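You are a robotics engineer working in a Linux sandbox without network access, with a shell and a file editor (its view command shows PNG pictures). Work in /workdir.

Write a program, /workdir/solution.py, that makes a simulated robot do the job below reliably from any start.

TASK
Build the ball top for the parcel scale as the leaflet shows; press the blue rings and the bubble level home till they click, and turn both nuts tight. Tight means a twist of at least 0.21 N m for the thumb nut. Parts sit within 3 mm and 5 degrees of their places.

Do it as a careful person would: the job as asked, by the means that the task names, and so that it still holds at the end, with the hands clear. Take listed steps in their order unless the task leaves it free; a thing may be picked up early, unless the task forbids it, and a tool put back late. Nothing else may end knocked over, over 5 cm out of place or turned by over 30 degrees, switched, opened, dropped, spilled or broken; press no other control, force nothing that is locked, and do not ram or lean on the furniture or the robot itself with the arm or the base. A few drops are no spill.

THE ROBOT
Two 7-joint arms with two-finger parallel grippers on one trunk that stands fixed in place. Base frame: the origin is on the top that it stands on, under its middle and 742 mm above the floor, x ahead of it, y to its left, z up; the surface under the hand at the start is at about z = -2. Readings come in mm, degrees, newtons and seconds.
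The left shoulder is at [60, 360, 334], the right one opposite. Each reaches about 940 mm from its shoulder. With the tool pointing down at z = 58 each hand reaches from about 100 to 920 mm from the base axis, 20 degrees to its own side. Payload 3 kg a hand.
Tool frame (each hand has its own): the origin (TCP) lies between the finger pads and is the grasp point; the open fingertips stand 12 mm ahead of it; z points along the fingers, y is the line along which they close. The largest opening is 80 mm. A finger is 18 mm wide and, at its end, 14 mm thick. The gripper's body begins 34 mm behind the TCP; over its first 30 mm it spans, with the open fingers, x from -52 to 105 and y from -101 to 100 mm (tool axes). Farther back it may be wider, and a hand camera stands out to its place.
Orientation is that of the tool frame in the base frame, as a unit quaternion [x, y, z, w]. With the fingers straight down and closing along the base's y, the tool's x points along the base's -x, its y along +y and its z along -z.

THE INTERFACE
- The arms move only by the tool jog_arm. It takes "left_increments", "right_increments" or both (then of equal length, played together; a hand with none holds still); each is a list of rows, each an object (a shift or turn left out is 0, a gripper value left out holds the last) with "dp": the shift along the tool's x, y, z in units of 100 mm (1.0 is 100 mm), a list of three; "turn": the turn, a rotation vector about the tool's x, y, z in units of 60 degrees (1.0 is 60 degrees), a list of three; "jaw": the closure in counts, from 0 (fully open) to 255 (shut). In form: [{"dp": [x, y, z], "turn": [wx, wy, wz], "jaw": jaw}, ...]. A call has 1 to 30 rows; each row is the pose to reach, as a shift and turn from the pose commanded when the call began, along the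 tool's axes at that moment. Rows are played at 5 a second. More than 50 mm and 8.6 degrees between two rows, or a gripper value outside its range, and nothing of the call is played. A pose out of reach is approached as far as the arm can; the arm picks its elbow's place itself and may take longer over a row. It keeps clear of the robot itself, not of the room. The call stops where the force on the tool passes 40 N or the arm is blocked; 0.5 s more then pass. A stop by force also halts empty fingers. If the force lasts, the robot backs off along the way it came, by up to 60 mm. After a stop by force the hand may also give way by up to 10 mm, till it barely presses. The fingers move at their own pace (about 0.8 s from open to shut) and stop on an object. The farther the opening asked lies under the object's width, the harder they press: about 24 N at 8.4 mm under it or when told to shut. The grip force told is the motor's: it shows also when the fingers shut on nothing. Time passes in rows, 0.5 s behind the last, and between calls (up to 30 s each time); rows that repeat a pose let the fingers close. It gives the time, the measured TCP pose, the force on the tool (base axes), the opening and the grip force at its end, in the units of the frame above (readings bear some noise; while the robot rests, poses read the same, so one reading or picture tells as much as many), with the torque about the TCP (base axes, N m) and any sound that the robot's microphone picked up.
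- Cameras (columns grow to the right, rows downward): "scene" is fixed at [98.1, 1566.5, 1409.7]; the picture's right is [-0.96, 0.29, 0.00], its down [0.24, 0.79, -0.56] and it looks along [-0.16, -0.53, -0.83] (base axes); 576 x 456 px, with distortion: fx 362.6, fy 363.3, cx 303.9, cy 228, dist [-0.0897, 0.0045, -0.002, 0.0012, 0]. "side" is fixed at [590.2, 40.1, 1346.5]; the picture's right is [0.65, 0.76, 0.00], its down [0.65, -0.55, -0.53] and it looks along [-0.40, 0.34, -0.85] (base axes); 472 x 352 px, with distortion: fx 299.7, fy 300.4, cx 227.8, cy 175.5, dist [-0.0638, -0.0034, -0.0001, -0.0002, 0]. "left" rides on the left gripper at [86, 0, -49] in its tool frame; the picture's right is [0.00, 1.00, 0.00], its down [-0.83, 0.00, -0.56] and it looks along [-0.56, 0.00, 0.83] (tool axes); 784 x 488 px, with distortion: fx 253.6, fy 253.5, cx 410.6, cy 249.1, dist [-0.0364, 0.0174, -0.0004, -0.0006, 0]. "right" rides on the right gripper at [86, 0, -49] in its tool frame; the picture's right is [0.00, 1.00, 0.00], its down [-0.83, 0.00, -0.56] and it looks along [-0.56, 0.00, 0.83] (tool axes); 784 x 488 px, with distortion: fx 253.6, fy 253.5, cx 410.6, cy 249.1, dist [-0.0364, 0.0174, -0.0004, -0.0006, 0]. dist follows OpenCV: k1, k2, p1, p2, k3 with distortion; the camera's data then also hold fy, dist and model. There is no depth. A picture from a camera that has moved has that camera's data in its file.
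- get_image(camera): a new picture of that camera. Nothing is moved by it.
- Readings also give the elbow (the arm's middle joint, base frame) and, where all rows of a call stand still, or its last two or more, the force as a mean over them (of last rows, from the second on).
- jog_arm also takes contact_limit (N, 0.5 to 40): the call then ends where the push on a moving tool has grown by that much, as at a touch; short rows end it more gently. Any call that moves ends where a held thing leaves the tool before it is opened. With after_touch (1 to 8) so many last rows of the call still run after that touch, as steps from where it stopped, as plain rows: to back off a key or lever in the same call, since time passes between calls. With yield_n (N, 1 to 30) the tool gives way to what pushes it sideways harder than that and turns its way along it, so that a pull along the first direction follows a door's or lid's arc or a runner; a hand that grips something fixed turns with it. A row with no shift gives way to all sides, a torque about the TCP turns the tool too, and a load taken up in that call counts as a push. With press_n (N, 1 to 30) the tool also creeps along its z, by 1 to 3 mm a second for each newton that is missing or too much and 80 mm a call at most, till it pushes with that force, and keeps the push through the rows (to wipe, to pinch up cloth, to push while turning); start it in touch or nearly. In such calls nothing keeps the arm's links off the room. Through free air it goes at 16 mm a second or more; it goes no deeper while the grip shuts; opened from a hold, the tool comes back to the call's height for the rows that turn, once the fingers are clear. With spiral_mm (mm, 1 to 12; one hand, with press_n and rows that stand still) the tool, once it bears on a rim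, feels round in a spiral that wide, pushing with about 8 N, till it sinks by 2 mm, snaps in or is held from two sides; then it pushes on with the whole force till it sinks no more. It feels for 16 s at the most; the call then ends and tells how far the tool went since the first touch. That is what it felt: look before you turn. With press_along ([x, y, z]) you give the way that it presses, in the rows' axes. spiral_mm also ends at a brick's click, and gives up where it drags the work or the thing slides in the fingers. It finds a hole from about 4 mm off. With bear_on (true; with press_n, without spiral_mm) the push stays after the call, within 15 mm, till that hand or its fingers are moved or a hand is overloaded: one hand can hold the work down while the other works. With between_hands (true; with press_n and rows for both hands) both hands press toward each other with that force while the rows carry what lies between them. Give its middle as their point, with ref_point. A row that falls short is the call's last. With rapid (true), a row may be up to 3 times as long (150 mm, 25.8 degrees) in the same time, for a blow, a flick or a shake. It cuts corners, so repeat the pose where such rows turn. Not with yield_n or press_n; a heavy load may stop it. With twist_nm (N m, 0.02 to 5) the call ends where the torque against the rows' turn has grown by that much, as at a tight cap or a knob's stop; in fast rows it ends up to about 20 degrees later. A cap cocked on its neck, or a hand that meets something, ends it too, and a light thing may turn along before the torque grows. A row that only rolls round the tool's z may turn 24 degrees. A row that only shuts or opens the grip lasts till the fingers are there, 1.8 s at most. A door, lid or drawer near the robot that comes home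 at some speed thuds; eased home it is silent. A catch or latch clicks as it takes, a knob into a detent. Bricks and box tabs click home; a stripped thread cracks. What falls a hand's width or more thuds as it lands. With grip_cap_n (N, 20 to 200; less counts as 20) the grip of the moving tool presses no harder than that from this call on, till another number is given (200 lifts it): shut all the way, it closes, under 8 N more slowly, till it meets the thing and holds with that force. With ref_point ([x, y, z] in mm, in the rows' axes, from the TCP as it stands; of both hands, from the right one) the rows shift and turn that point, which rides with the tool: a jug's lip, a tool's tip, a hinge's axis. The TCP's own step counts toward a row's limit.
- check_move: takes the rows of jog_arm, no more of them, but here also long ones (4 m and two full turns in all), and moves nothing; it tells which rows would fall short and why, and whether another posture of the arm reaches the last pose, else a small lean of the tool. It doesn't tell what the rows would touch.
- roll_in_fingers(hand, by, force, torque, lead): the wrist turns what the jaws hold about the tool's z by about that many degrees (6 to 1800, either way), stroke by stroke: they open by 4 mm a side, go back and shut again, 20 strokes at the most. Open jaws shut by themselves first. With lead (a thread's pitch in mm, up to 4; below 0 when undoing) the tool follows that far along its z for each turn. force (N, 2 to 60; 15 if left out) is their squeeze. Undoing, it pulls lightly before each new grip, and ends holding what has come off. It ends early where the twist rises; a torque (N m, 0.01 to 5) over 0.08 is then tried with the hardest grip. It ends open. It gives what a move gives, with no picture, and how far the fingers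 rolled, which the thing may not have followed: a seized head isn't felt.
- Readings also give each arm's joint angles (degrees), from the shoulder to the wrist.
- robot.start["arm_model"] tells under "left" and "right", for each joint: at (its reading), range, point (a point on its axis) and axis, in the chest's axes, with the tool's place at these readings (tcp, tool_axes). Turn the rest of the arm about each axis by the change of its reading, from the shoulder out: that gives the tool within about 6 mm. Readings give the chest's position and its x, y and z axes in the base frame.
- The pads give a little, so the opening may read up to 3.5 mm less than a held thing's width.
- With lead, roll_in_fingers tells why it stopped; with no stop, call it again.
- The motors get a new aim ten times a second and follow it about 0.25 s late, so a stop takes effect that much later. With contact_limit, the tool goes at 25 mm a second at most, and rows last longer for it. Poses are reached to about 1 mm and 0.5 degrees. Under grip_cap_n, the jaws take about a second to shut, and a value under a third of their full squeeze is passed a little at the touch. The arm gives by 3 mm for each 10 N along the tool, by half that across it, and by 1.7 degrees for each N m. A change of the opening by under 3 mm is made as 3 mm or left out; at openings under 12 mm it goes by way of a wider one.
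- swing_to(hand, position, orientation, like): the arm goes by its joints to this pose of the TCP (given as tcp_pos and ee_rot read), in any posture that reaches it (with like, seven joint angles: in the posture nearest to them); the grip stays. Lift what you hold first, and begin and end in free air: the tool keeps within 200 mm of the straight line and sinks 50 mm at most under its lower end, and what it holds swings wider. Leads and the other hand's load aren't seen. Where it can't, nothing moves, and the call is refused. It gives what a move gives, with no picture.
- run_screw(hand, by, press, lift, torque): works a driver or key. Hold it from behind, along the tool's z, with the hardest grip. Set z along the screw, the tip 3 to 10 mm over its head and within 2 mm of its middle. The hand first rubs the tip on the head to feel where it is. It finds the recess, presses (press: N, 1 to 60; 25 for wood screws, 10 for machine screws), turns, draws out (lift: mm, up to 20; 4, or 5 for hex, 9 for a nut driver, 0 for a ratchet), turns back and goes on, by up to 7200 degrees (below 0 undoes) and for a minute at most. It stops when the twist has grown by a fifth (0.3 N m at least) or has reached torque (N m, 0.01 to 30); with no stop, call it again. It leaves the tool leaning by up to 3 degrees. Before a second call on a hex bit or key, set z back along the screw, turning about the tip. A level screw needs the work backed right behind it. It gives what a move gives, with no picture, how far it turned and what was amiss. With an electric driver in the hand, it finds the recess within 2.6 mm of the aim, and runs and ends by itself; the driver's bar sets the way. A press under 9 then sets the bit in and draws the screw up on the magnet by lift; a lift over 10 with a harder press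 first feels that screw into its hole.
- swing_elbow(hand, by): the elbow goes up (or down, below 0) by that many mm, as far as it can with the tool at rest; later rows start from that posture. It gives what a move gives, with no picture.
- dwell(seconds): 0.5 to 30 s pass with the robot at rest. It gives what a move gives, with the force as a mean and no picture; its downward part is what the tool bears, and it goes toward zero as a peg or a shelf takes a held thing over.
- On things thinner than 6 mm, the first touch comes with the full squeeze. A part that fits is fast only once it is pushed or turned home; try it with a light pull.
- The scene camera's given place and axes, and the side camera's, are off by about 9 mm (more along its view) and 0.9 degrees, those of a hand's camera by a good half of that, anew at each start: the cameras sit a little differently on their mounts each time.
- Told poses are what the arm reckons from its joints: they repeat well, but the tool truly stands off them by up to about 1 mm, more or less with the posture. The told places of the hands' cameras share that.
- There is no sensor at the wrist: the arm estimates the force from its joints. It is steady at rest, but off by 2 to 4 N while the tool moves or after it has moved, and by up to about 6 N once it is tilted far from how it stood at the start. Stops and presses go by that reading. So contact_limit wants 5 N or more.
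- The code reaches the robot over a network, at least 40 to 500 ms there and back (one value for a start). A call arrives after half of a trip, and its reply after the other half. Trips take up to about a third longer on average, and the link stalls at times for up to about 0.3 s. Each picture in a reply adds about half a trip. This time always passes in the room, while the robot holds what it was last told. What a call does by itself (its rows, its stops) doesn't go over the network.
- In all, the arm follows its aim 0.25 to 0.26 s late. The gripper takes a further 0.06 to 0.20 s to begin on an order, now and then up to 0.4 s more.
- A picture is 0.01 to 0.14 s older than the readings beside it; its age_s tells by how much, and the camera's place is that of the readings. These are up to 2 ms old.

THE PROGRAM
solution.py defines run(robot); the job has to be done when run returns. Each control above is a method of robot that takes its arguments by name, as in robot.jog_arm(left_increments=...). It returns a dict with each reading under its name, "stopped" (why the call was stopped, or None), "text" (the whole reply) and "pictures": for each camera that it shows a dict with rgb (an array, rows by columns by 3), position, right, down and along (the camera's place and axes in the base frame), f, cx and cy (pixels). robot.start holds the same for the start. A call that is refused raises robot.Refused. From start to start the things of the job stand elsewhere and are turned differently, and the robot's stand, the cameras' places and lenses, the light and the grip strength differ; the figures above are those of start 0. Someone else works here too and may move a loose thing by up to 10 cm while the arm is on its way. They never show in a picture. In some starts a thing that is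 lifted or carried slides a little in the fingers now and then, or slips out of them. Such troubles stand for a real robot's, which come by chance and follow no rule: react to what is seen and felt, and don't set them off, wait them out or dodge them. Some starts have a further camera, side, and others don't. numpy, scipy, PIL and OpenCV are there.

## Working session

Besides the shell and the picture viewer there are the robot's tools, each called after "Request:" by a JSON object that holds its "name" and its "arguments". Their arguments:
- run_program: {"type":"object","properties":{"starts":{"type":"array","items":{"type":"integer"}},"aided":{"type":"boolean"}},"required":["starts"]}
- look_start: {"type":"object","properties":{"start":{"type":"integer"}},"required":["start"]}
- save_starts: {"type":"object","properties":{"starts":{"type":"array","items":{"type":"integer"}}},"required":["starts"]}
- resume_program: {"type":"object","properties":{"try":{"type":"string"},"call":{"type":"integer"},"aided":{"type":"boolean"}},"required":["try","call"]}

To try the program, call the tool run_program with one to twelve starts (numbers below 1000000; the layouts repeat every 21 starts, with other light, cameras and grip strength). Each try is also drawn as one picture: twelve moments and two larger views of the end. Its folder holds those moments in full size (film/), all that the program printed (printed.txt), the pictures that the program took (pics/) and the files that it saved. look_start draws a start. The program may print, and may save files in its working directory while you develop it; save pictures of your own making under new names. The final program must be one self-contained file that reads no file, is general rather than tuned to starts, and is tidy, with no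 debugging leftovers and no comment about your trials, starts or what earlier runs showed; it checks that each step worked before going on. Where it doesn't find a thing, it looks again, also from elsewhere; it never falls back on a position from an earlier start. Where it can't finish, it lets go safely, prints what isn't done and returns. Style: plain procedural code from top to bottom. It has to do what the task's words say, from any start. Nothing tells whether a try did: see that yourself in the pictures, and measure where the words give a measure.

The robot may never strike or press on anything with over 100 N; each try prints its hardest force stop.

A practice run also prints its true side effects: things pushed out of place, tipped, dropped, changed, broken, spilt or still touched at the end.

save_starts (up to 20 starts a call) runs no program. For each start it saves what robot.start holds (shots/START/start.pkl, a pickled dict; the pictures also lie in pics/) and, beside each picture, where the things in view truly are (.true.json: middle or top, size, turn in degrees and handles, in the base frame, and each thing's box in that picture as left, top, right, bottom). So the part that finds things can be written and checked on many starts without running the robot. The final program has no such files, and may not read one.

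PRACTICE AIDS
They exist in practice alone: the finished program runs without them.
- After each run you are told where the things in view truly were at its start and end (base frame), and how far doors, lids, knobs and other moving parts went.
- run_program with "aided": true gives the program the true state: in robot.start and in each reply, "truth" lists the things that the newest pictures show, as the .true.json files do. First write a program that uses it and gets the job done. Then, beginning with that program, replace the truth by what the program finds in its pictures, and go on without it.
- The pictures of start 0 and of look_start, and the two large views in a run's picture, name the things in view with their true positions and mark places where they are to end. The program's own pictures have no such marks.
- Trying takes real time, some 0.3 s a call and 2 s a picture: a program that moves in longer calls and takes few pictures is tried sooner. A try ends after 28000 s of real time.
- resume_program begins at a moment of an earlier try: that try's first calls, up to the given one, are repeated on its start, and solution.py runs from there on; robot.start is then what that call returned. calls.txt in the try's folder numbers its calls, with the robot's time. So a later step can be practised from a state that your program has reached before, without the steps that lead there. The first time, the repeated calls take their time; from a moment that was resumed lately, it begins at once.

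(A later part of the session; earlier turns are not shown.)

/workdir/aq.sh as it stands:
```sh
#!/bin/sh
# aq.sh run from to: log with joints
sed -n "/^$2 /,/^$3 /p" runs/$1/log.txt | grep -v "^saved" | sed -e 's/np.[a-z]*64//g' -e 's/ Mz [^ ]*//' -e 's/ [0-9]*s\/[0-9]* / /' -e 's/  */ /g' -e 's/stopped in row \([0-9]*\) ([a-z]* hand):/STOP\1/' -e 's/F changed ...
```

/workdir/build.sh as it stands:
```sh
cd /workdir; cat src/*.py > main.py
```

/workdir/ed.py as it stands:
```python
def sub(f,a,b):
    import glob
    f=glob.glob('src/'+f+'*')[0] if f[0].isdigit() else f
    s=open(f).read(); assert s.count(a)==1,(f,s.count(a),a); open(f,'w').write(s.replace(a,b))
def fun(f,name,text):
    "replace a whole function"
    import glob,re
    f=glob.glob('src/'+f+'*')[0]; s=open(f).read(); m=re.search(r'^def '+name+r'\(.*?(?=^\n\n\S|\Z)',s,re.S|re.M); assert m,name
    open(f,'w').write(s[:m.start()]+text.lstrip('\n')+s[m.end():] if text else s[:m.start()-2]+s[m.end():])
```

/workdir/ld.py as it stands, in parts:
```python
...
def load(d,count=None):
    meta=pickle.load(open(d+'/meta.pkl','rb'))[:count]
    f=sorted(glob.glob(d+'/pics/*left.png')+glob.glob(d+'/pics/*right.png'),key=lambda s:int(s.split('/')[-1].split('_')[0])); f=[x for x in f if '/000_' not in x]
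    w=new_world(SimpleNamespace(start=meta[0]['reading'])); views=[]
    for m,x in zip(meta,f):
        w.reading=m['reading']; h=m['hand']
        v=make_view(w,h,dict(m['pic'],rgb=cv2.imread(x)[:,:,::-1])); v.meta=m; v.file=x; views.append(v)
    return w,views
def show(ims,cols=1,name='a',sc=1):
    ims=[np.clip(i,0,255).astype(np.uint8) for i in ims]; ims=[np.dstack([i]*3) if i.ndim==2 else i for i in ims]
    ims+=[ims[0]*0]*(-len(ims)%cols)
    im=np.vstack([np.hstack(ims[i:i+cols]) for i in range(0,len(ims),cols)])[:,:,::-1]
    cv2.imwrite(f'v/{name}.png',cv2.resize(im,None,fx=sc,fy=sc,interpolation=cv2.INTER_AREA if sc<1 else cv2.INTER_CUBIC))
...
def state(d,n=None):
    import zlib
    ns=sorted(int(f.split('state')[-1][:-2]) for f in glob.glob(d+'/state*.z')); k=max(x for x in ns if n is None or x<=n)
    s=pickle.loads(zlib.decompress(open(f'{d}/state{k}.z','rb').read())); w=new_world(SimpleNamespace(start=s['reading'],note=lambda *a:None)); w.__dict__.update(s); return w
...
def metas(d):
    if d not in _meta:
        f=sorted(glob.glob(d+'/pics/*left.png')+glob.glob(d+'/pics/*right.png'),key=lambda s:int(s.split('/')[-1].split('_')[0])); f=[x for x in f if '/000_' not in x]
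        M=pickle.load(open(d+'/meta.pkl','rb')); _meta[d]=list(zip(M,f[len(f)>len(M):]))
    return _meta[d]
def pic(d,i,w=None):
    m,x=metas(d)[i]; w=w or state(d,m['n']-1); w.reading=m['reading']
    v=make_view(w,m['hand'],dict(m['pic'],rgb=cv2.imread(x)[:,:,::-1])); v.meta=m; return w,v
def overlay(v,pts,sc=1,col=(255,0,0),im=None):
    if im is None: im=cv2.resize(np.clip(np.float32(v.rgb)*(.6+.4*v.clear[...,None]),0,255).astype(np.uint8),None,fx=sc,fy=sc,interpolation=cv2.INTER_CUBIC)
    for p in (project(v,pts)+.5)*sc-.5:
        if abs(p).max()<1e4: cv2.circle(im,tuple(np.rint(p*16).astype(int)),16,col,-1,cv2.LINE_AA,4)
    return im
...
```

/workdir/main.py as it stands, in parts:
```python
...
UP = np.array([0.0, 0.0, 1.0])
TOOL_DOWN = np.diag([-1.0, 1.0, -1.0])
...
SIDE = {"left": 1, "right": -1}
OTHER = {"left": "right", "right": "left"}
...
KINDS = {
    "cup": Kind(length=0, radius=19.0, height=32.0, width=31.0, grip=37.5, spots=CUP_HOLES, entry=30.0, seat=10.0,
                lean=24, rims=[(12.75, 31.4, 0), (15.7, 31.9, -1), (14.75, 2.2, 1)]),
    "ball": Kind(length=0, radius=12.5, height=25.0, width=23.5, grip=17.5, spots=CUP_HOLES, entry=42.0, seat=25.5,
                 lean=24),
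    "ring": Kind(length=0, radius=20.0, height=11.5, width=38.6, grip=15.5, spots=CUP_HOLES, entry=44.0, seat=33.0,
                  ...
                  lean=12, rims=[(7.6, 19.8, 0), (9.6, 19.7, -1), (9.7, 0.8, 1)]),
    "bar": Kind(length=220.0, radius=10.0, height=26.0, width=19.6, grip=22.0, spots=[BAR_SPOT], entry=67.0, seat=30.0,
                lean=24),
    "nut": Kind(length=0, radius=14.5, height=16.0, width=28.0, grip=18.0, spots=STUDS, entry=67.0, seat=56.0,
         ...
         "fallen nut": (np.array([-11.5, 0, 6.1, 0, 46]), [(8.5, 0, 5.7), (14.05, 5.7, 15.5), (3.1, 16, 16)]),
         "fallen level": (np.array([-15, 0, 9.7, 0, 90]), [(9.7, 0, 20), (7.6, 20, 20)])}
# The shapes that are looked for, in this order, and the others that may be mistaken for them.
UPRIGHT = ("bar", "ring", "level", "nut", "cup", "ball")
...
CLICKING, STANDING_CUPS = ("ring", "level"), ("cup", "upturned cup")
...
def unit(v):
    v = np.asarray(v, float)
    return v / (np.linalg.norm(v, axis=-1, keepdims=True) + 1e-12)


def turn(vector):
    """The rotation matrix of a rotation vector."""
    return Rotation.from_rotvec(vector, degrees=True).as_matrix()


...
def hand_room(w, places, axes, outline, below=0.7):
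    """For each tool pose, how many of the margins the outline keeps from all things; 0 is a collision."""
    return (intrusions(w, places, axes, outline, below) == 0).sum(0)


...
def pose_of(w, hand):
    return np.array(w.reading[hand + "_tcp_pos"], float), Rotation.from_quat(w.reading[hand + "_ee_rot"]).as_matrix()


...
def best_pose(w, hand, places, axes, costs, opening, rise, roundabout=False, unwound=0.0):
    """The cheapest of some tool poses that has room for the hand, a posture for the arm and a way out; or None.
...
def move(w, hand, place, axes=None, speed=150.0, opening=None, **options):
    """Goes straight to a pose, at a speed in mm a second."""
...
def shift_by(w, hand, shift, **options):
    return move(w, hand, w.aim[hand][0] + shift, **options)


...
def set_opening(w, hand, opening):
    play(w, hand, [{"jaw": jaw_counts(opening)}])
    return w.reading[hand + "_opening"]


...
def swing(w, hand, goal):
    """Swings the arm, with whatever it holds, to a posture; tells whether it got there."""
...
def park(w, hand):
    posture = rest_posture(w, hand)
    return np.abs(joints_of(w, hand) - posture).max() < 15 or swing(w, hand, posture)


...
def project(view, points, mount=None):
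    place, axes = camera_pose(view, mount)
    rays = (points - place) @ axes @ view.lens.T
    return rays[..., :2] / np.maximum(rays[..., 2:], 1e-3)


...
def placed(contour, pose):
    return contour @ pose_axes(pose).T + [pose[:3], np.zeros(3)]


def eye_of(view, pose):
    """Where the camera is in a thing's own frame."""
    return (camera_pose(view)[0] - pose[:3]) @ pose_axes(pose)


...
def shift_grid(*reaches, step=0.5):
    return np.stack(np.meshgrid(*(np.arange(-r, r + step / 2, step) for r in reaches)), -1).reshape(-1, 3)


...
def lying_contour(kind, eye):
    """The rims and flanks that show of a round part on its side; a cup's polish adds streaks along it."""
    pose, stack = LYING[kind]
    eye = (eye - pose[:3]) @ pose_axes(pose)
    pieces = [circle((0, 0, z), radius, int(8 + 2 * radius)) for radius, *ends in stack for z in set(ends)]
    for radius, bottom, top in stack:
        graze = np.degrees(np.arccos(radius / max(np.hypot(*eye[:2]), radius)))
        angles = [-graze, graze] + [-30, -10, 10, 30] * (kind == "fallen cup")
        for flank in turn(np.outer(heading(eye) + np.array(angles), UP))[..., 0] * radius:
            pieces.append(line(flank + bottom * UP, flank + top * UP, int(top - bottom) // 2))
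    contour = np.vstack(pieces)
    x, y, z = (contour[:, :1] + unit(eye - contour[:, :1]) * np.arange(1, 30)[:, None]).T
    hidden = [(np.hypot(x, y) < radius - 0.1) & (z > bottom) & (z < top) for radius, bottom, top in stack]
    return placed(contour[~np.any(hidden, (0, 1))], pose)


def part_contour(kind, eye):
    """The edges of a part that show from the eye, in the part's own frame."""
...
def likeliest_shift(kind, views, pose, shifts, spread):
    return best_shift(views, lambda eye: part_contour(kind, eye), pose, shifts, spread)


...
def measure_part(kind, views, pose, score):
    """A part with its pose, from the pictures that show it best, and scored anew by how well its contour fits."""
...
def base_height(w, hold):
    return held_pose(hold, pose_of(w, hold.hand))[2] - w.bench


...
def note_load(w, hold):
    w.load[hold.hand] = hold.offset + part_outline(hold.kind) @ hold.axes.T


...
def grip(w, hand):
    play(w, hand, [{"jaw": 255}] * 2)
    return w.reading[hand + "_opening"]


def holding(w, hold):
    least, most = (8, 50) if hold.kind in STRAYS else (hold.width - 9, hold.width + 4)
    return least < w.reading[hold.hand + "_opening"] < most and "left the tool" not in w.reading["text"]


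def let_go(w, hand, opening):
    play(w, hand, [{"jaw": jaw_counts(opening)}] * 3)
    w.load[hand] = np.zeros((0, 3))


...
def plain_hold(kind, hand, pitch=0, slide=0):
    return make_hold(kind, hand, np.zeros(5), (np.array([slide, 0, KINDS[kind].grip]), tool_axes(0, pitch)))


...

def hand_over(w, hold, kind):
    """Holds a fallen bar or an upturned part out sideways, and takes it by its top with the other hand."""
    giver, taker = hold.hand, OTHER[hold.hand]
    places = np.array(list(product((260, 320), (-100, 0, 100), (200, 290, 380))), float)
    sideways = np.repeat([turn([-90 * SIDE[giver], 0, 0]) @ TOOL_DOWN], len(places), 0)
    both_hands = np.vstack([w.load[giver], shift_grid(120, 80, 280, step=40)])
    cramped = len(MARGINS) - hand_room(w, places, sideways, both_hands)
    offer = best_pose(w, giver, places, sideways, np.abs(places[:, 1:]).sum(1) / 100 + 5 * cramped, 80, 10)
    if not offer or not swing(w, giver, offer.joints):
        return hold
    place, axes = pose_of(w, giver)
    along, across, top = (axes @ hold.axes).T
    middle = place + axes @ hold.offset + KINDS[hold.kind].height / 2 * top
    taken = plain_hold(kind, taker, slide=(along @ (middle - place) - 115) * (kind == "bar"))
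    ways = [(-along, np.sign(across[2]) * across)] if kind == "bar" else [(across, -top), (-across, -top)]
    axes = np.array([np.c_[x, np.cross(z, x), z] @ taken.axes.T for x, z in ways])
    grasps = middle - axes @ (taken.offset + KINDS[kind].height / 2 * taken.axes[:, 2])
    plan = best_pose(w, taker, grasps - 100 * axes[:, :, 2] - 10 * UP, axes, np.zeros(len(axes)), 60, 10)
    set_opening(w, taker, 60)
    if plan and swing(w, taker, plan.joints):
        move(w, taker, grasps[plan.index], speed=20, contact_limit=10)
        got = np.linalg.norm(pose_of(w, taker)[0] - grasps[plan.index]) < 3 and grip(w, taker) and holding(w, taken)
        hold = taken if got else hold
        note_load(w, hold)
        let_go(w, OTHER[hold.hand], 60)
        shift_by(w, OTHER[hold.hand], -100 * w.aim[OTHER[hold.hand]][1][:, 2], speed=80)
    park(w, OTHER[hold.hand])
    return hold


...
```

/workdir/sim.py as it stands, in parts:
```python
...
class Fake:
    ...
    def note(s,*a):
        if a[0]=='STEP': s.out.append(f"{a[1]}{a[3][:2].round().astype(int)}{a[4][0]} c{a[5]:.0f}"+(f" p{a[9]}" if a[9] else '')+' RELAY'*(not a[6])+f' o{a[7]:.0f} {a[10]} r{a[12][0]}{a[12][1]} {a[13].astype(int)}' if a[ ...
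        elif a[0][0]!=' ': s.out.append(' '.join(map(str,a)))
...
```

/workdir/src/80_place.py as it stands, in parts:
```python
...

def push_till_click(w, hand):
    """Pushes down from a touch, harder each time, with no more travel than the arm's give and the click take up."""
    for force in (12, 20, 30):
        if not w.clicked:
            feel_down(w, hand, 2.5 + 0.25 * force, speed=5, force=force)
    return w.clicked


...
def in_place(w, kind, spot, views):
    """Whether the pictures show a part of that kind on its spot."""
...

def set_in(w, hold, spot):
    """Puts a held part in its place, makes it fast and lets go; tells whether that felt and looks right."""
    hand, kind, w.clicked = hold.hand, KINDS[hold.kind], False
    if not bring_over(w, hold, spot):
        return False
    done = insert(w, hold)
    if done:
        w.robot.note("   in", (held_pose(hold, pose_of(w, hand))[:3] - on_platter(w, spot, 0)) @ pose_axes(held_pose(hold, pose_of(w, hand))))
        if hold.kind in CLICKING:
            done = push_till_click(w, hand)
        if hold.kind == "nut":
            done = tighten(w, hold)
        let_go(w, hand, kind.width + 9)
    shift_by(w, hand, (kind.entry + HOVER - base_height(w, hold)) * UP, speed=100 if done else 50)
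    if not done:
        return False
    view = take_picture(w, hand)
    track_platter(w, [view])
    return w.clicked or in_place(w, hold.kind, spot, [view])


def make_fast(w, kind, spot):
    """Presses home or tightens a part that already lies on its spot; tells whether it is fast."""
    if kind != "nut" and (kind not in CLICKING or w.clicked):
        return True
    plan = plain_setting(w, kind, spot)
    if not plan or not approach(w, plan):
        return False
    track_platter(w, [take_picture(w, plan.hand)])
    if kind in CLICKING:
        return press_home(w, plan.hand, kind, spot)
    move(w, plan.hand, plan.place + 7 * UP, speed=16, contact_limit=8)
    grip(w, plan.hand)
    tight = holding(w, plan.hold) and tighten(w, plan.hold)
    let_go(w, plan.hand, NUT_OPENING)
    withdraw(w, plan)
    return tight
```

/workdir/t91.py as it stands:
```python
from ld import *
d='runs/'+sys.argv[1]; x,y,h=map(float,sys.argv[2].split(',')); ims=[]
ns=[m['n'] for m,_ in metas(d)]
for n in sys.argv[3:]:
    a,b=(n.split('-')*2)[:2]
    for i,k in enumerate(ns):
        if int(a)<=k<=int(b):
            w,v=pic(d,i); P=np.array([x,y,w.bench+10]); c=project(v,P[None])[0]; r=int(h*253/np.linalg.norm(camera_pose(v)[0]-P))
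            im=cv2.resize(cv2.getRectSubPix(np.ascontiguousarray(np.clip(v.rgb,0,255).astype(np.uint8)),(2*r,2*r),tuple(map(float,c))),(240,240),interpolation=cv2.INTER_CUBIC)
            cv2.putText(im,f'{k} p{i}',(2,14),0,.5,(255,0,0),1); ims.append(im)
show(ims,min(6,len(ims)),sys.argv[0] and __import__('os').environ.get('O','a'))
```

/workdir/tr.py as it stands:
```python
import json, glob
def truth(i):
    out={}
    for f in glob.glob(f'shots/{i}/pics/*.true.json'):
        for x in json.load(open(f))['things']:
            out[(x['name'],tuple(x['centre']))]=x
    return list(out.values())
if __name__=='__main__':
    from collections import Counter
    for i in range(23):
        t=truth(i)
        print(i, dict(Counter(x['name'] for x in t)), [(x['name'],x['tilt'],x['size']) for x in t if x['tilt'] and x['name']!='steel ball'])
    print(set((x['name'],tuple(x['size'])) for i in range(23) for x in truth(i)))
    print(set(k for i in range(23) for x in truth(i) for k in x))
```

View /workdir/v/a.png

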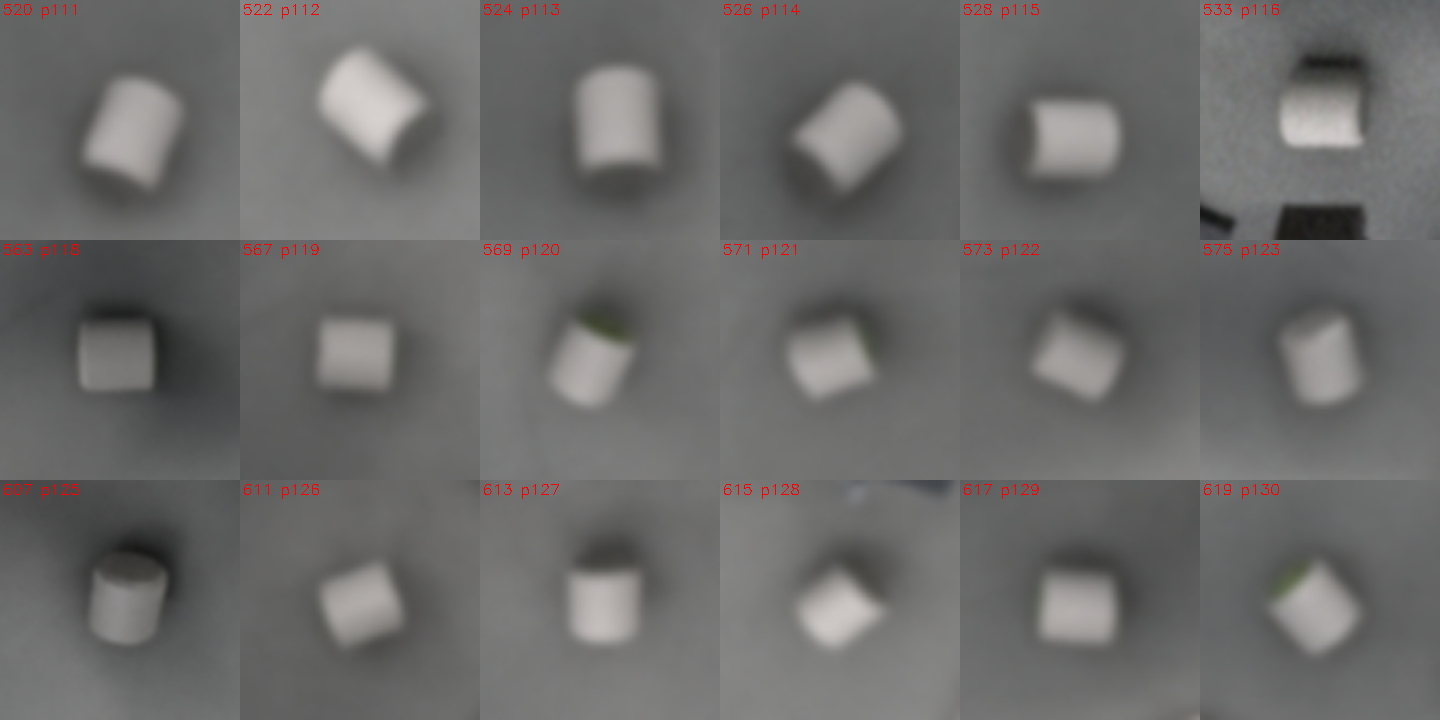

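```bash
cd /workdir && sed -n '/^def edge_field/,/^def peaks/p;/^def best_shift/,/^$/p;/^def fit_pose/,/^def /p' src/40_camera.py | head -120; grep -n "^def " src/40_camera.py
```

```text
def edge_field(rgb, faintest):
    """Edges as complex numbers: the size is up to 1, the angle is twice that of the edge's normal."""
    slope = cv2.Sobel(rgb, -1, 0, 1, scale=1 / 8) + 1j * cv2.Sobel(rgb, -1, 1, 0, scale=1 / 8)
    field = (slope * slope).sum(-1) / 3
    return field / (np.abs(field) + faintest ** 2)


def as_planes(numbers):
    return np.stack([numbers.real, numbers.imag], -1).astype(np.float32)


def blend(views, chart, z, faintest=2.5):
    """The mean colour and mean edges of several pictures; only what lies at height z comes out sharp."""
    colour = edges = 0
    total = 1e-6
    for view in views:
        rgb, weight = flatten(view, chart, z)
        colour, total = colour + rgb * weight[..., None], total + weight
        edges = edges + edge_field(rgb, faintest) * weight
    return colour / total[..., None], edges / total, total


def circle_score(edges, chart, radius):
    """For each cell, how much of a circle round it runs along edges, up to 1."""
    offsets = make_chart(np.zeros(2), radius + 2 * chart.step, chart.step).points @ [1, 1j]
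    band = np.exp(-((np.abs(offsets) - radius) / (0.8 * chart.step)) ** 2)
    kernel = band / band.sum() * np.exp(2j * np.angle(offsets))
    return cv2.filter2D(edges.real.copy(), -1, kernel.real) + cv2.filter2D(edges.imag.copy(), -1, kernel.imag)


def band_mean(values, chart, inner, outer):
    """For each cell, the mean of the values between two radii round it."""
    distance = np.linalg.norm(make_chart(np.zeros(2), outer + chart.step, chart.step).points, axis=2)
    band = ((distance >= inner) & (distance <= outer)).astype(np.float32)
    return cv2.filter2D(values.astype(np.float32), -1, band / band.sum())


def peaks(score, chart, apart, count):
def fit_pose(views, contour_of, pose, spread, reaches, calibrate=False):
    """Fits a thing's pose, known to about spread, to the edges in pictures; with calibrate, their mount's turn too.

    Gives the pose and the share of the thing's contour that then lies on edges.
    """
    mount, start = views[0].mount, np.concatenate([pose, np.zeros(3 * calibrate)])
    guess = np.concatenate([pose, mount[3:]])[:len(start)]
    spread = np.concatenate([spread, [MOUNT_TURN] * 3])[:len(start)]

    def errors(x):
        tried = np.concatenate([mount[:3], x[5:]]) if calibrate else None
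        return np.concatenate([misfit(view, placed(contour, x)[:, 0], found, tried)
                               for view, contour, found in zip(views, contours, edges)] + [2 * (x - start) / spread])

    for reach in reaches:
        contours = [contour_of(eye_of(view, guess)) for view in views]
        edges = [find_edges(view, placed(contour, guess), reach) for view, contour in zip(views, contours)]
        guess = least_squares(errors, guess, max_nfev=20).x
        if calibrate:
            mount[3:] = guess[5:]
    edges = [find_edges(view, placed(contour, guess), 2) for view, contour in zip(views, contours)]
    met = sum(((found.weight > 0.1) & (np.abs(found.offset) < 1)).sum() for found in edges)
    return guess[:5], met / max(sum(found.seen.sum() for found in edges), 0.2 * len(contours[0]))


def best_shift(views, contour_of, pose, shifts, spread):
def best_shift(views, contour_of, pose, shifts, spread):
    """The pose, of those shifted so, whose contour runs best along the pictures' edges, and how well it does."""
    score = -0.05 * np.log1p(((shifts / spread) ** 2).sum(1))
    for view in views:
        points, tangents = placed(contour_of(eye_of(view, pose)), pose).transpose(1, 0, 2)
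        along = unit(project(view, points + 0.1 * tangents) - project(view, points)) @ [1j, 1]
        edges = as_planes(edge_field(np.float32(view.rgb), 3.0) * view.clear)
        met = [(sample(edges, project(view, points + batch[:, None])) * as_planes(-along ** 2)).sum(2).mean(1)
               for batch in np.array_split(shifts, len(shifts) // 3000 + 1)]
        score += np.concatenate(met) / len(views)
    return np.concatenate([pose[:3] + shifts[score.argmax()], pose[3:]]), score.max()

5:def take_picture(w, hand):
9:def told_camera(picture):
14:def told_bracket(w, hand):
20:def make_view(w, hand, picture):
42:def coarse_rays(view):
48:def without(mask, hidden):
52:def mask_robot(view):
68:def clear_sight(w, view, heights, lowest):
77:def camera_pose(view, mount=None):
84:def project(view, points, mount=None):
90:def sample(image, pixels, interpolation=cv2.INTER_LINEAR):
95:def warp(image, matrix, size):
99:def make_chart(middle, reach, step):
105:def flatten(view, chart, z, image=None):
117:def edge_field(rgb, faintest):
124:def as_planes(numbers):
128:def blend(views, chart, z, faintest=2.5):
139:def circle_score(edges, chart, radius):
147:def band_mean(values, chart, inner, outer):
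154:def peaks(score, chart, apart, count):
166:def circle(middle, radius, count=40):
173:def line(start, end, count):
179:def rectangle(half, z, counts):
184:def facing(contour, eye):
189:def pose_axes(pose):
194:def placed(contour, pose):
198:def eye_of(view, pose):
203:def find_edges(view, contour, reach):
222:def misfit(view, points, edges, mount=None):
228:def fit_pose(views, contour_of, pose, spread, reaches, calibrate=False):
253:def best_shift(views, contour_of, pose, shifts, spread):
266:def shift_grid(*reaches, step=0.5):
270:def measure_mount(views):
```

```bash
cd /workdir && cat > t92.py <<'E'
from ld import *
import main
cases=[('050_start3',(231,328),519,529),('050_start3',(337,-42),566,575),('050_start3',(383,-16),610,619),('050_start2',(317,616),625,634)]
ims=[]
for d,xy,a,b in cases:
    d='runs/'+d; ids=[i for i,(m,_) in enumerate(metas(d)) if a<=m['n']<=b]; w=state(d,a); V=[pic(d,i,w)[1] for i in ids]
    pose=np.array([*xy,w.bench,0,0]); shifts=shift_grid(11,11,0,step=1)
    T=[likeliest_shift('fallen level',V,pose+[0,0,0,y,0],shifts,60) for y in range(0,360,12)]
    print(np.round([t[1]*100 for t in T]).astype(int)); 
    P=[measure_part(k,V,pose,1) for k in ('fallen level','upturned level')]; print([(p.pose.round(),round(p.score,2)) for p in P])
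    for v in V:
        im=overlay(v,placed(part_contour(P[0].kind,eye_of(v,P[0].pose)),P[0].pose)[:,0],5); c=project(v,pose[None,:3]+10*UP)[0]*5
        ims.append(cv2.getRectSubPix(im,(200,200),tuple(map(float,c))))
show(ims,5)
E
python t92.py
```

```text
[17 29 51 63 56 38 28 23 25 38 54 62 46 30 20 21 27 43 73 61 38 24 20 22 33 49 57 39 25 14]
[(array([231., 328.,  -5., 216.,   0.]), np.float64(1.01)), (array([231., 331.,  -4.,  -0.,   0.]), np.float64(0.7))]
[20 34 55 54 39 26 19 19 25 36 45 38 27 19 15 21 34 54 54 40 28 20 19 25 34 45 39 28 20 16]
[(array([340., -39.,  -5.,  31.,  -0.]), np.float64(0.87)), (array([335., -40.,  -5.,  -0.,  -0.]), np.float64(0.95))]
[25 19 19 27 45 57 54 34 23 20 24 32 41 40 31 23 20 20 29 47 56 52 36 24 20 26 33 43 44 34]
[(array([382., -21.,  -5., 242.,   0.]), np.float64(0.86)), (array([384., -16.,  -5.,   0.,   0.]), np.float64(0.96))]
[31 32 33 35 35 35 35 34 35 41 46 46 43 40 36 34 34 34 36 35 34 34 33 34 41 45 46 43 39 35]
[(array([314., 619.,  -5., 132.,  -0.]), np.float64(0.77)), (array([317., 616.,  -5.,   0.,   0.]), np.float64(1.22))]
```

View /workdir/v/a.png

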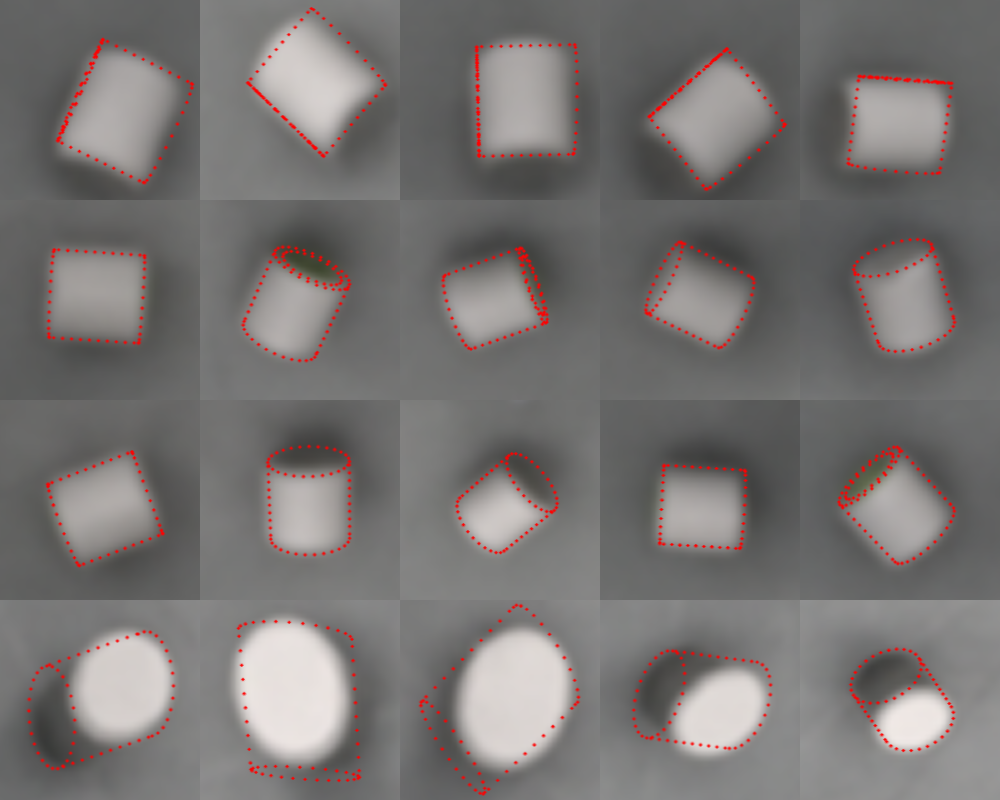

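```bash
cd /workdir && sh aq.sh 050_start13 195 252 300 | grep -v "swing\| pic" | cut -c1-300; python - <<'E'
import pickle
for d,a,b,k in (('050_start13',220,340,'cup'),('050_start2',345,360,'ring')):
  M=pickle.load(open(f'runs/{d}/meta.pkl','rb')); last=None
  for m in M:
    if a<=m['n']<=b:
        t=[(t['centre'],t['yaw'],t['tilt'],t['foot_top_z']) for t in m['truth'] if k in t['name'] and t['tilt']>3]
        if t!=last: print(m['n'],t); last=t
E
O=b python t91.py 050_start13 280,-36,60 231-243; O=c python t91.py 050_start2 462,415,60 346-369; python - <<'E'
import cv2,numpy as np
c=cv2.imread('/workdir/v/c.png')
cv2.imwrite('/workdir/v/a.png',np.vstack([cv2.imread(f'/workdir/v/b.png')[:240,:1440],c[240:480]]))
E
```

```text
 seen again cup 0.78 0.55 [-2.7 -2.1 0.1]
201 l [238. 298.1 57.5] F [1 0 0] op 49.9 q [10 18 32 160 135 -21 16] 
202 l [237.7 298.2 49.] F [0 -1 0] op 49.9 q [14 19 29 161 132 -20 20] 
203 l conta=6 [237.9 298.4 37.6] F [-1 0 2] op 49.9 q [19 21 25 161 128 -18 25] 
204 l [237.9 298.4 37.7] F [-1 0 2] op 31.5 q [19 20 25 161 128 -18 25] 
205 l [237.5 297.9 117.8] F [0 0 -1] op 31.5 q [-10 5 45 159 158 -29 -14] 
 held cup 0.8 [1. 0. -0.5] [0. 0.]
 platter 0.92 [-0.4 0.6 0. -0.]
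213 l [306.5 122.2 85.8] F [0 0 -1] op 31.5 q [39 3 5 158 -3 30 -182] 
 held cup 0.67 [0.7 0. -0.2] [0. 0.]
 platter 0.92 [-0.2 0.1 0.1 -0.]
215 l [305.3 121.2 77.9] F [1 -1 -2] op 31.5 q [39 5 5 158 -3 29 -182] 
216 l [307.2 121.7 72.3] F [1 0 -1] op 31.5 q [39 6 4 158 -4 28 -182] 
 off [-0.5 -0.8 4.2]
217 l conta=6 [307.1 121.5 48.] F [-1 0 0] op 31.3 q [43 11 1 157 -4 24 -182] 
 base 9.9
 in [-0.6 -0.6 9.9]
218 l [307.2 121.5 48.] F [-1 1 1] op 40.3 q [43 11 1 157 -3 24 -183] 
219 l [306.6 121.8 118.1] F [-1 1 0] op 40.3 q [42 -3 2 158 -1 37 -184] 
 platter 0.85 [0.1 -0.3 -0.1 0.]
 check cup (-80, -52) 1.07
STEP Fcup (80, -52) [281.2 -23.1 27.3] left 20.3 False 50.0 pitch -24 [0 0 20 0 180] 0 [(4), (5)] [0. 0. 80.]
221 l [306.7 121.7 117.9] F [-1 1 0] op 50.3 q [42 -3 2 158 -1 37 -184] 
 seen again fallen cup 0.42 0.23 [2.8 4.5 -0. 0.4 0.]
225 l [283.7 -19.3 92.5] F [0 0 -1] op 50.3 q [-3 23 47 156 -33 -6 -24] 
226 l [285. -17.8 85.1] F [0 1 -1] op 50.3 q [2 23 42 156 -32 -8 -24] 
227 l conta=6 [284.4 -17.9 48.1] F [0 0 -1] op 50.3 q [17 28 28 154 -28 -15 -28] 
228 l [281.8 -17.7 47.5] F [-7 0 0] op 36.1 q [17 28 28 154 -28 -15 -28] 
229 l [284.8 -17.7 87.7] F [1 1 0] op 0.0 q [0 23 44 156 -33 -8 -24] STOP3 the held thing left the tool; cp is now the measured one
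230 l [284.8 -17.1 127.5] F [0 2 1] op 0.0 q [-23 21 67 158 -35 0 -22] 
FAILED
231 l [284.5 -17.3 127.4] F [0 1 0] op 80.0 q [-23 21 67 158 -35 0 -22] 
 platter 0.83 [0.8 -0.1 -0.1 0.1]
 spotted cup -2 [(466.0, 43.0, 0.44), (455.0, -10.0, 0.37), (426.0, -169.0, 0.36), (69.0, -259.0, 0.35), (537.0, -46.0, 0.34)] []
 spotted fallen cup -2 [(540.0, -224.0, 0.45)] []
 spotted fallen cup 28 [(280.0, -34.0, 0.91), (363.0, 153.0, 0.35), (278.0, -61.0, 0.33)] [('fallen cup', [281.0, -22.0, 27.0, 83.0, -0.0], 0.86)]
 looked about 5 [] [('fallen cup', 281.0, -22.0, 27.0, 0.86)]
STEP Fcup (80, -52) [281.3 -22.3 27.3] left 31.1 False 50.0 pitch -24 [0 0 20 0 180] 0 [(4), (5)] [0. 0. 80.]
242 l [249.8 -25.2 233.5] F [-1 2 1] op 49.9 q [62 -11 1 147 6 46 69] 
 seen again fallen cup 0.51 0.25 [2.5 3.3 -0.1 0.4 0.]
245 l [284.2 -19.4 92.5] F [1 0 0] op 49.9 q [68 12 -3 148 89 13 -118] 
246 l [283.7 -18.4 85.1] F [0 0 0] op 49.9 q [67 13 -3 147 91 13 -121] 
247 l conta=6 [283.5 -18.6 48.1] F [0 1 0] op 49.9 q [64 20 1 142 103 13 -134] 
248 l [281.6 -18.6 47.6] F [-7 2 1] op 36.3 q [64 20 1 143 104 13 -135] 
249 l [283.6 -18.2 83.5] F [0 3 0] op 0.0 q [64 13 1 147 92 12 -122] STOP3 the held thing left the tool; cp is now the measured one
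250 l [283.1 -18.1 128.1] F [-1 0 0] op 0.0 q [64 4 0 152 75 13 -105] 
FAILED
251 l [283.1 -18.1 127.9] F [0 0 0] op 80.0 q [64 4 1 152 75 13 -105] 
220 [([279.0, -35.0, 39.0], -7.0, 92, [13.0, 66.0])]
233 [([280.0, -35.0, 39.0], -7.0, 92, [13.0, 66.0])]
348 []Traceback (most recent call last):
  File "<stdin>", line 3, in <module>
    return _nx.concatenate(arrs, 0, dtype=dtype, casting=casting)
           ~~~~~~~~~~~~~~~^^^^^^^^^^^^^^^^^^^^^^^^^^^^^^^^^^^^^^^
ValueError: all the input array dimensions except for the concatenation axis must match exactly, but along dimension 1, the array at index 0 has size 1200 and the array at index 1 has size 1440
```

View /workdir/v/a.png

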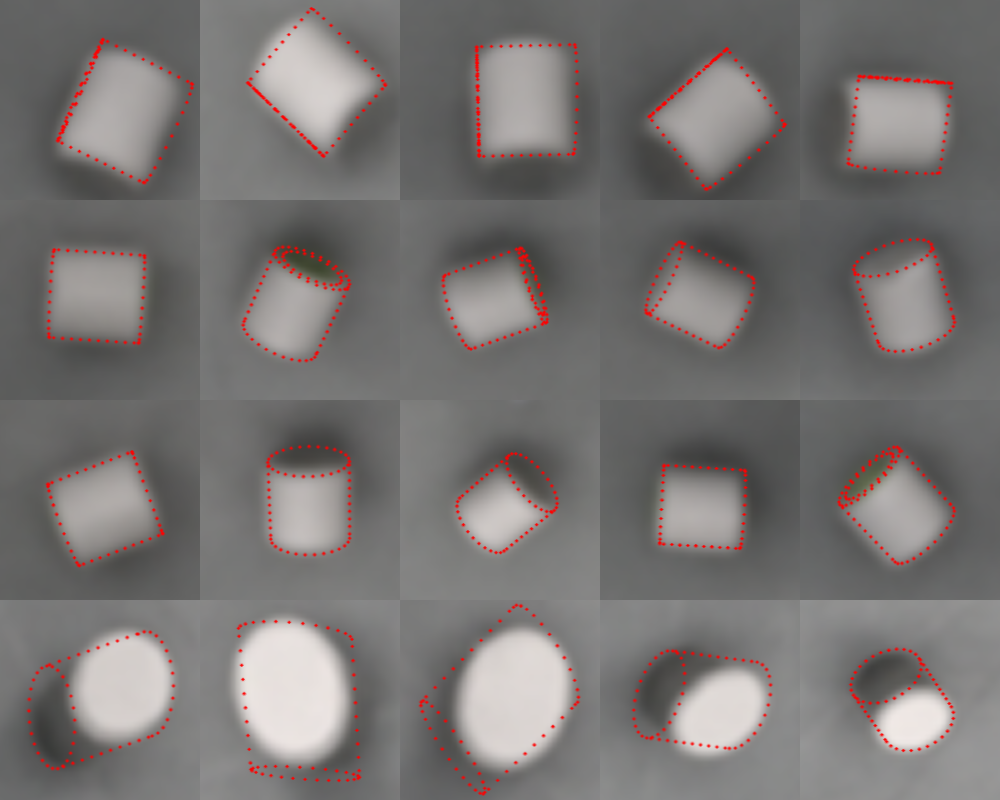

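```bash
cd /workdir && python - <<'E'
import cv2,numpy as np
c=cv2.imread('/workdir/v/c.png')
cv2.imwrite('/workdir/v/a.png',np.vstack([cv2.imread(f'/workdir/v/b.png')[:240,:1200],c[:240,:1200]]))
E
```

```text
(no output)
```

View /workdir/v/a.png

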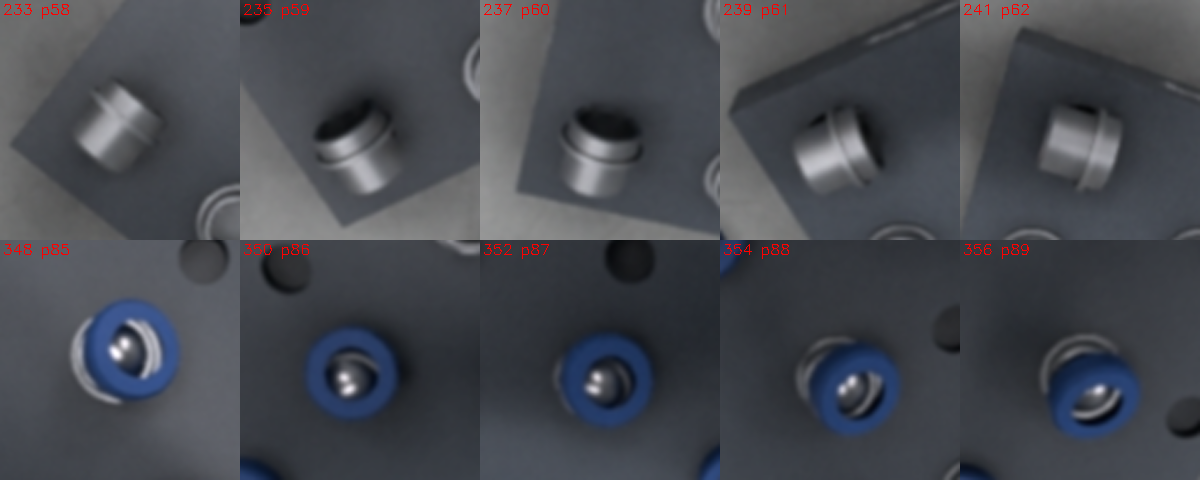

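```bash
cd /workdir && cp -r src src_bak8 && cat > e3.py <<'E'
from ed import *
fun('80','push_till_click','''
def push_till_click(w, hand, lowest):
    """Pushes down from a touch, harder step by step, till it clicks or the hand has slid down to the lowest height."""
    for _ in range(10):
        if w.clicked or pose_of(w, hand)[0][2] < lowest or not shift_by(w, hand, -1.9 * UP, speed=5):
            break
''')
sub('80','''    push_till_click(w, hand)
    w.robot.note("   fingertips"''','''    push_till_click(w, hand, top[2] - 3)
    w.robot.note("   fingertips"''')
sub('80','''            done = push_till_click(w, hand)
''','''            push_till_click(w, hand, pose_of(w, hand)[0][2] - base_height(w, hold) + kind.seat - 0.7)
''')
sub('80','''    return w.clicked or in_place(w, hold.kind, spot, [view])''','''    return make_fast(w, hold.kind, spot) if hold.kind in CLICKING else in_place(w, hold.kind, spot, [view])''')
s=open('src/80_place.py').read(); a=s.index('def set_in'); b=s.index('def make_fast')
open('src/80_place.py','w').write(s[:a]+s[b:]+'\n\n'+s[a:b].rstrip()+'\n')
fun('70','hand_over','''
def plan_hand_over(w, hold, kind):
    """Plans for one hand to hold its part out sideways and for the other to come at the part's top; or None."""
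    giver, taker, sideways = hold.hand, OTHER[hold.hand], turn([-90 * SIDE[hold.hand], 0, 0]) @ TOOL_DOWN
    along, across, top = (sideways @ hold.axes).T
    middle = sideways @ hold.offset + KINDS[hold.kind].height / 2 * top
    taken = plain_hold(kind, taker, slide=(along @ middle - 115) * (kind == "bar"))
    ways = [(-along, np.sign(across[2]) * across)] if kind == "bar" else [(across, -top), (-across, -top)]
    axes = np.array([np.c_[x, np.cross(z, x), z] @ taken.axes.T for x, z in ways])
    grasps = middle - axes @ (taken.offset + KINDS[kind].height / 2 * taken.axes[:, 2])
    places = np.array(list(product((260, 320, 380, 440), (-100, 0, 100), (200, 290, 380, 470))), float)
    sideways = np.repeat([sideways], len(places), 0)
    room = hand_room(w, places, sideways, np.vstack([w.load[giver], shift_grid(120, 80, 280, step=40)]))
    for place in places[np.argsort(np.abs(places - [440, 0, 0]) @ [3, 1, 1] / 100 - 5 * room)[:20]]:
        offer = best_pose(w, giver, place[None], sideways[:1], np.zeros(1), 80, 10)
        if offer:
            then = SimpleNamespace(**{**vars(w), "reading": {**w.reading, giver + "_joint angles": offer.joints}})
            plan = best_pose(then, taker, place + grasps - 100 * axes[:, :, 2], axes, np.zeros(len(axes)), 60, 10)
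            if plan:
                plan.offer, plan.hold, plan.apart = offer.joints, taken, grasps[plan.index]
                return plan
    return None


def hand_over(w, hold, kind):
    """Passes a fallen bar or an upturned part to the other hand, which takes it by its top; gives how it is held."""
    plan = plan_hand_over(w, hold, kind)
    if not plan or not swing(w, hold.hand, plan.offer):
        return hold
    taker, place = plan.hand, pose_of(w, hold.hand)[0] + plan.apart
    set_opening(w, taker, 60)
    if swing(w, taker, plan.joints):
        move(w, taker, place, speed=20, contact_limit=10)
        if np.linalg.norm(pose_of(w, taker)[0] - place) < 3 and grip(w, taker) and holding(w, plan.hold):
            hold = plan.hold
            note_load(w, hold)
        let_go(w, OTHER[hold.hand], 60)
        shift_by(w, OTHER[hold.hand], -100 * w.aim[OTHER[hold.hand]][1][:, 2], speed=80)
    park(w, OTHER[hold.hand])
    return hold
''')
sub('60','''    x, y, z = (contour[:, :1] + unit(eye - contour[:, :1]) * np.arange(1, 30)[:, None]).T
    hidden = [(np.hypot(x, y) < radius - 0.1) & (z > bottom) & (z < top) for radius, bottom, top in stack]
''','''    steps = np.arange(1, 30)[:, None]
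    x, y, z = (contour[:, :1] + unit(eye - contour[:, :1]) * steps).T
    hidden = [(np.hypot(x, y) < radius - 0.1) & (z > bottom - steps / 8) & (z < top + steps / 8)
              for radius, bottom, top in stack]
''')
sub('00','''grip=22.0,
                           rims=[(9.7, 20, -1), (9.7, 0.3, 1)]),''','''grip=22.0, rims=[(9.7, 20, 0)]),''')
sub('00',"[(9.7, 0, 20), (7.6, 20, 20)]","[(9.7, 0, 20)]")
E
python e3.py && sh build.sh && python t92.py && python t85.py 2>&1 | grep "==" | cut -c1-250
```

```text
[17 26 44 63 58 38 28 23 25 38 54 62 46 30 20 20 29 43 65 57 38 27 23 25 39 55 62 46 29 17]
[(array([231., 328.,  -5., 218.,  -0.]), np.float64(0.95)), (array([236., 328.,  -5.,   0.,   0.]), np.float64(1.02))]
[21 35 56 56 40 28 19 17 24 34 44 39 28 20 17 21 36 56 56 40 27 19 17 24 35 46 40 28 20 16]
[(array([340., -39.,  -5.,  30.,  -0.]), np.float64(0.88)), (array([335., -40.,  -5.,  -0.,  -0.]), np.float64(0.99))]
[24 19 21 30 48 58 53 36 24 21 26 33 42 43 34 25 20 21 29 48 57 52 36 24 21 26 33 43 44 34]
[(array([382., -21.,  -5., 241.,   0.]), np.float64(0.87)), (array([384., -16.,  -5.,  -0.,   0.]), np.float64(1.06))]
[33 34 33 34 34 35 35 33 35 41 46 48 45 41 37 34 34 33 34 34 35 35 33 35 41 46 48 44 42 37]
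[(array([314., 620.,  -5., 492.,   0.]), np.float64(0.78)), (array([317., 616.,  -6.,   0.,   0.]), np.float64(1.23))]
== runs/049_start135 5 [('nut', [629.0, 100.0, -8.0, -0.0, 0.0], 1.07), ('upturned nut', [665.0, 383.0, -7.0, -0.0, -0.0], 0.89)]
== runs/049_start133 15 [('fallen cup', [309.0, -8.0, -3.0, 135.0, -0.0], 1.14)]
== runs/044_start126 4 [('fallen nut', [463.0, 674.0, -1.0, 266.0, 0.0], 0.97)]
== runs/040_start33 15 [('cup', [535.0, 812.0, -3.0, -0.0, -0.0], 0.97), ('cup', [291.0, 929.0, -3.0, -0.0, -0.0], 0.95), ('cup', [510.0, 986.0, -3.0, -0.0, 0.0], 0.87), ('fallen cup', [354.0, 863.0, -3.0, 215.0, 0.0], 1.25)]
== runs/040_start23 5 [('upturned nut', [531.0, 172.0, -5.0, -0.0, -0.0], 1.18)]
== runs/044_start131 1 [('upturned ring', [523.0, 82.0, -1.0, 0.0, -0.0], 0.98)]
```

```bash
cd /workdir && python - <<'E'
from ed import *
sub('00','''grip=22.0, rims=[(9.7, 20, 0)]),''','''grip=22.0,
                           rims=[(9.7, 20, -1), (9.7, 0.3, 1)]),''')
sub('60','[-30, -10, 10, 30] * (kind == "fallen cup")','STREAKS[kind]')
sub('60',"a cup's polish adds streaks along it","gloss and shade add streaks along it")
sub('00','# The shapes that are looked for','STREAKS = {"fallen cup": [-30, -10, 10, 30], "fallen nut": [], "fallen level": [-50, -40, -30, 30, 40, 50]}\n# The shapes that are looked for')
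E
sh build.sh && python t92.py
```

```text
[10  8 12 17 17 17 17 18 23 38 51 55 44 26 15 11 17 21 20 16 17 17 18 23 38 51 55 44 26 12]
[(array([240., 324.,  -4., 309.,   0.]), np.float64(0.85)), (array([231., 331.,  -4.,  -0.,   0.]), np.float64(0.7))]
[24 40 53 52 38 22  9  5  5  8 10 11  9 10 14 24 39 53 52 38 22  9  5  6  7 10 12 11 12 14]
[(array([340., -40.,  -5.,  29.,  -0.]), np.float64(0.84)), (array([335., -40.,  -5.,  -0.,  -0.]), np.float64(0.95))]
[11 13 20 32 46 51 47 33 18 10  9 11 14 14 11 11 13 20 32 46 51 47 33 18  9  9 12 17 16 12]
[(array([382., -21.,  -5., 240.,   0.]), np.float64(0.81)), (array([384., -16.,  -5.,   0.,   0.]), np.float64(0.96))]
[26 27 27 27 25 24 21 19 19 21 24 27 28 28 26 26 27 27 26 25 23 21 19 19 21 24 27 28 28 26]
[(array([314., 619.,  -5., 145.,   0.]), np.float64(0.6)), (array([317., 616.,  -5.,   0.,   0.]), np.float64(1.22))]
```

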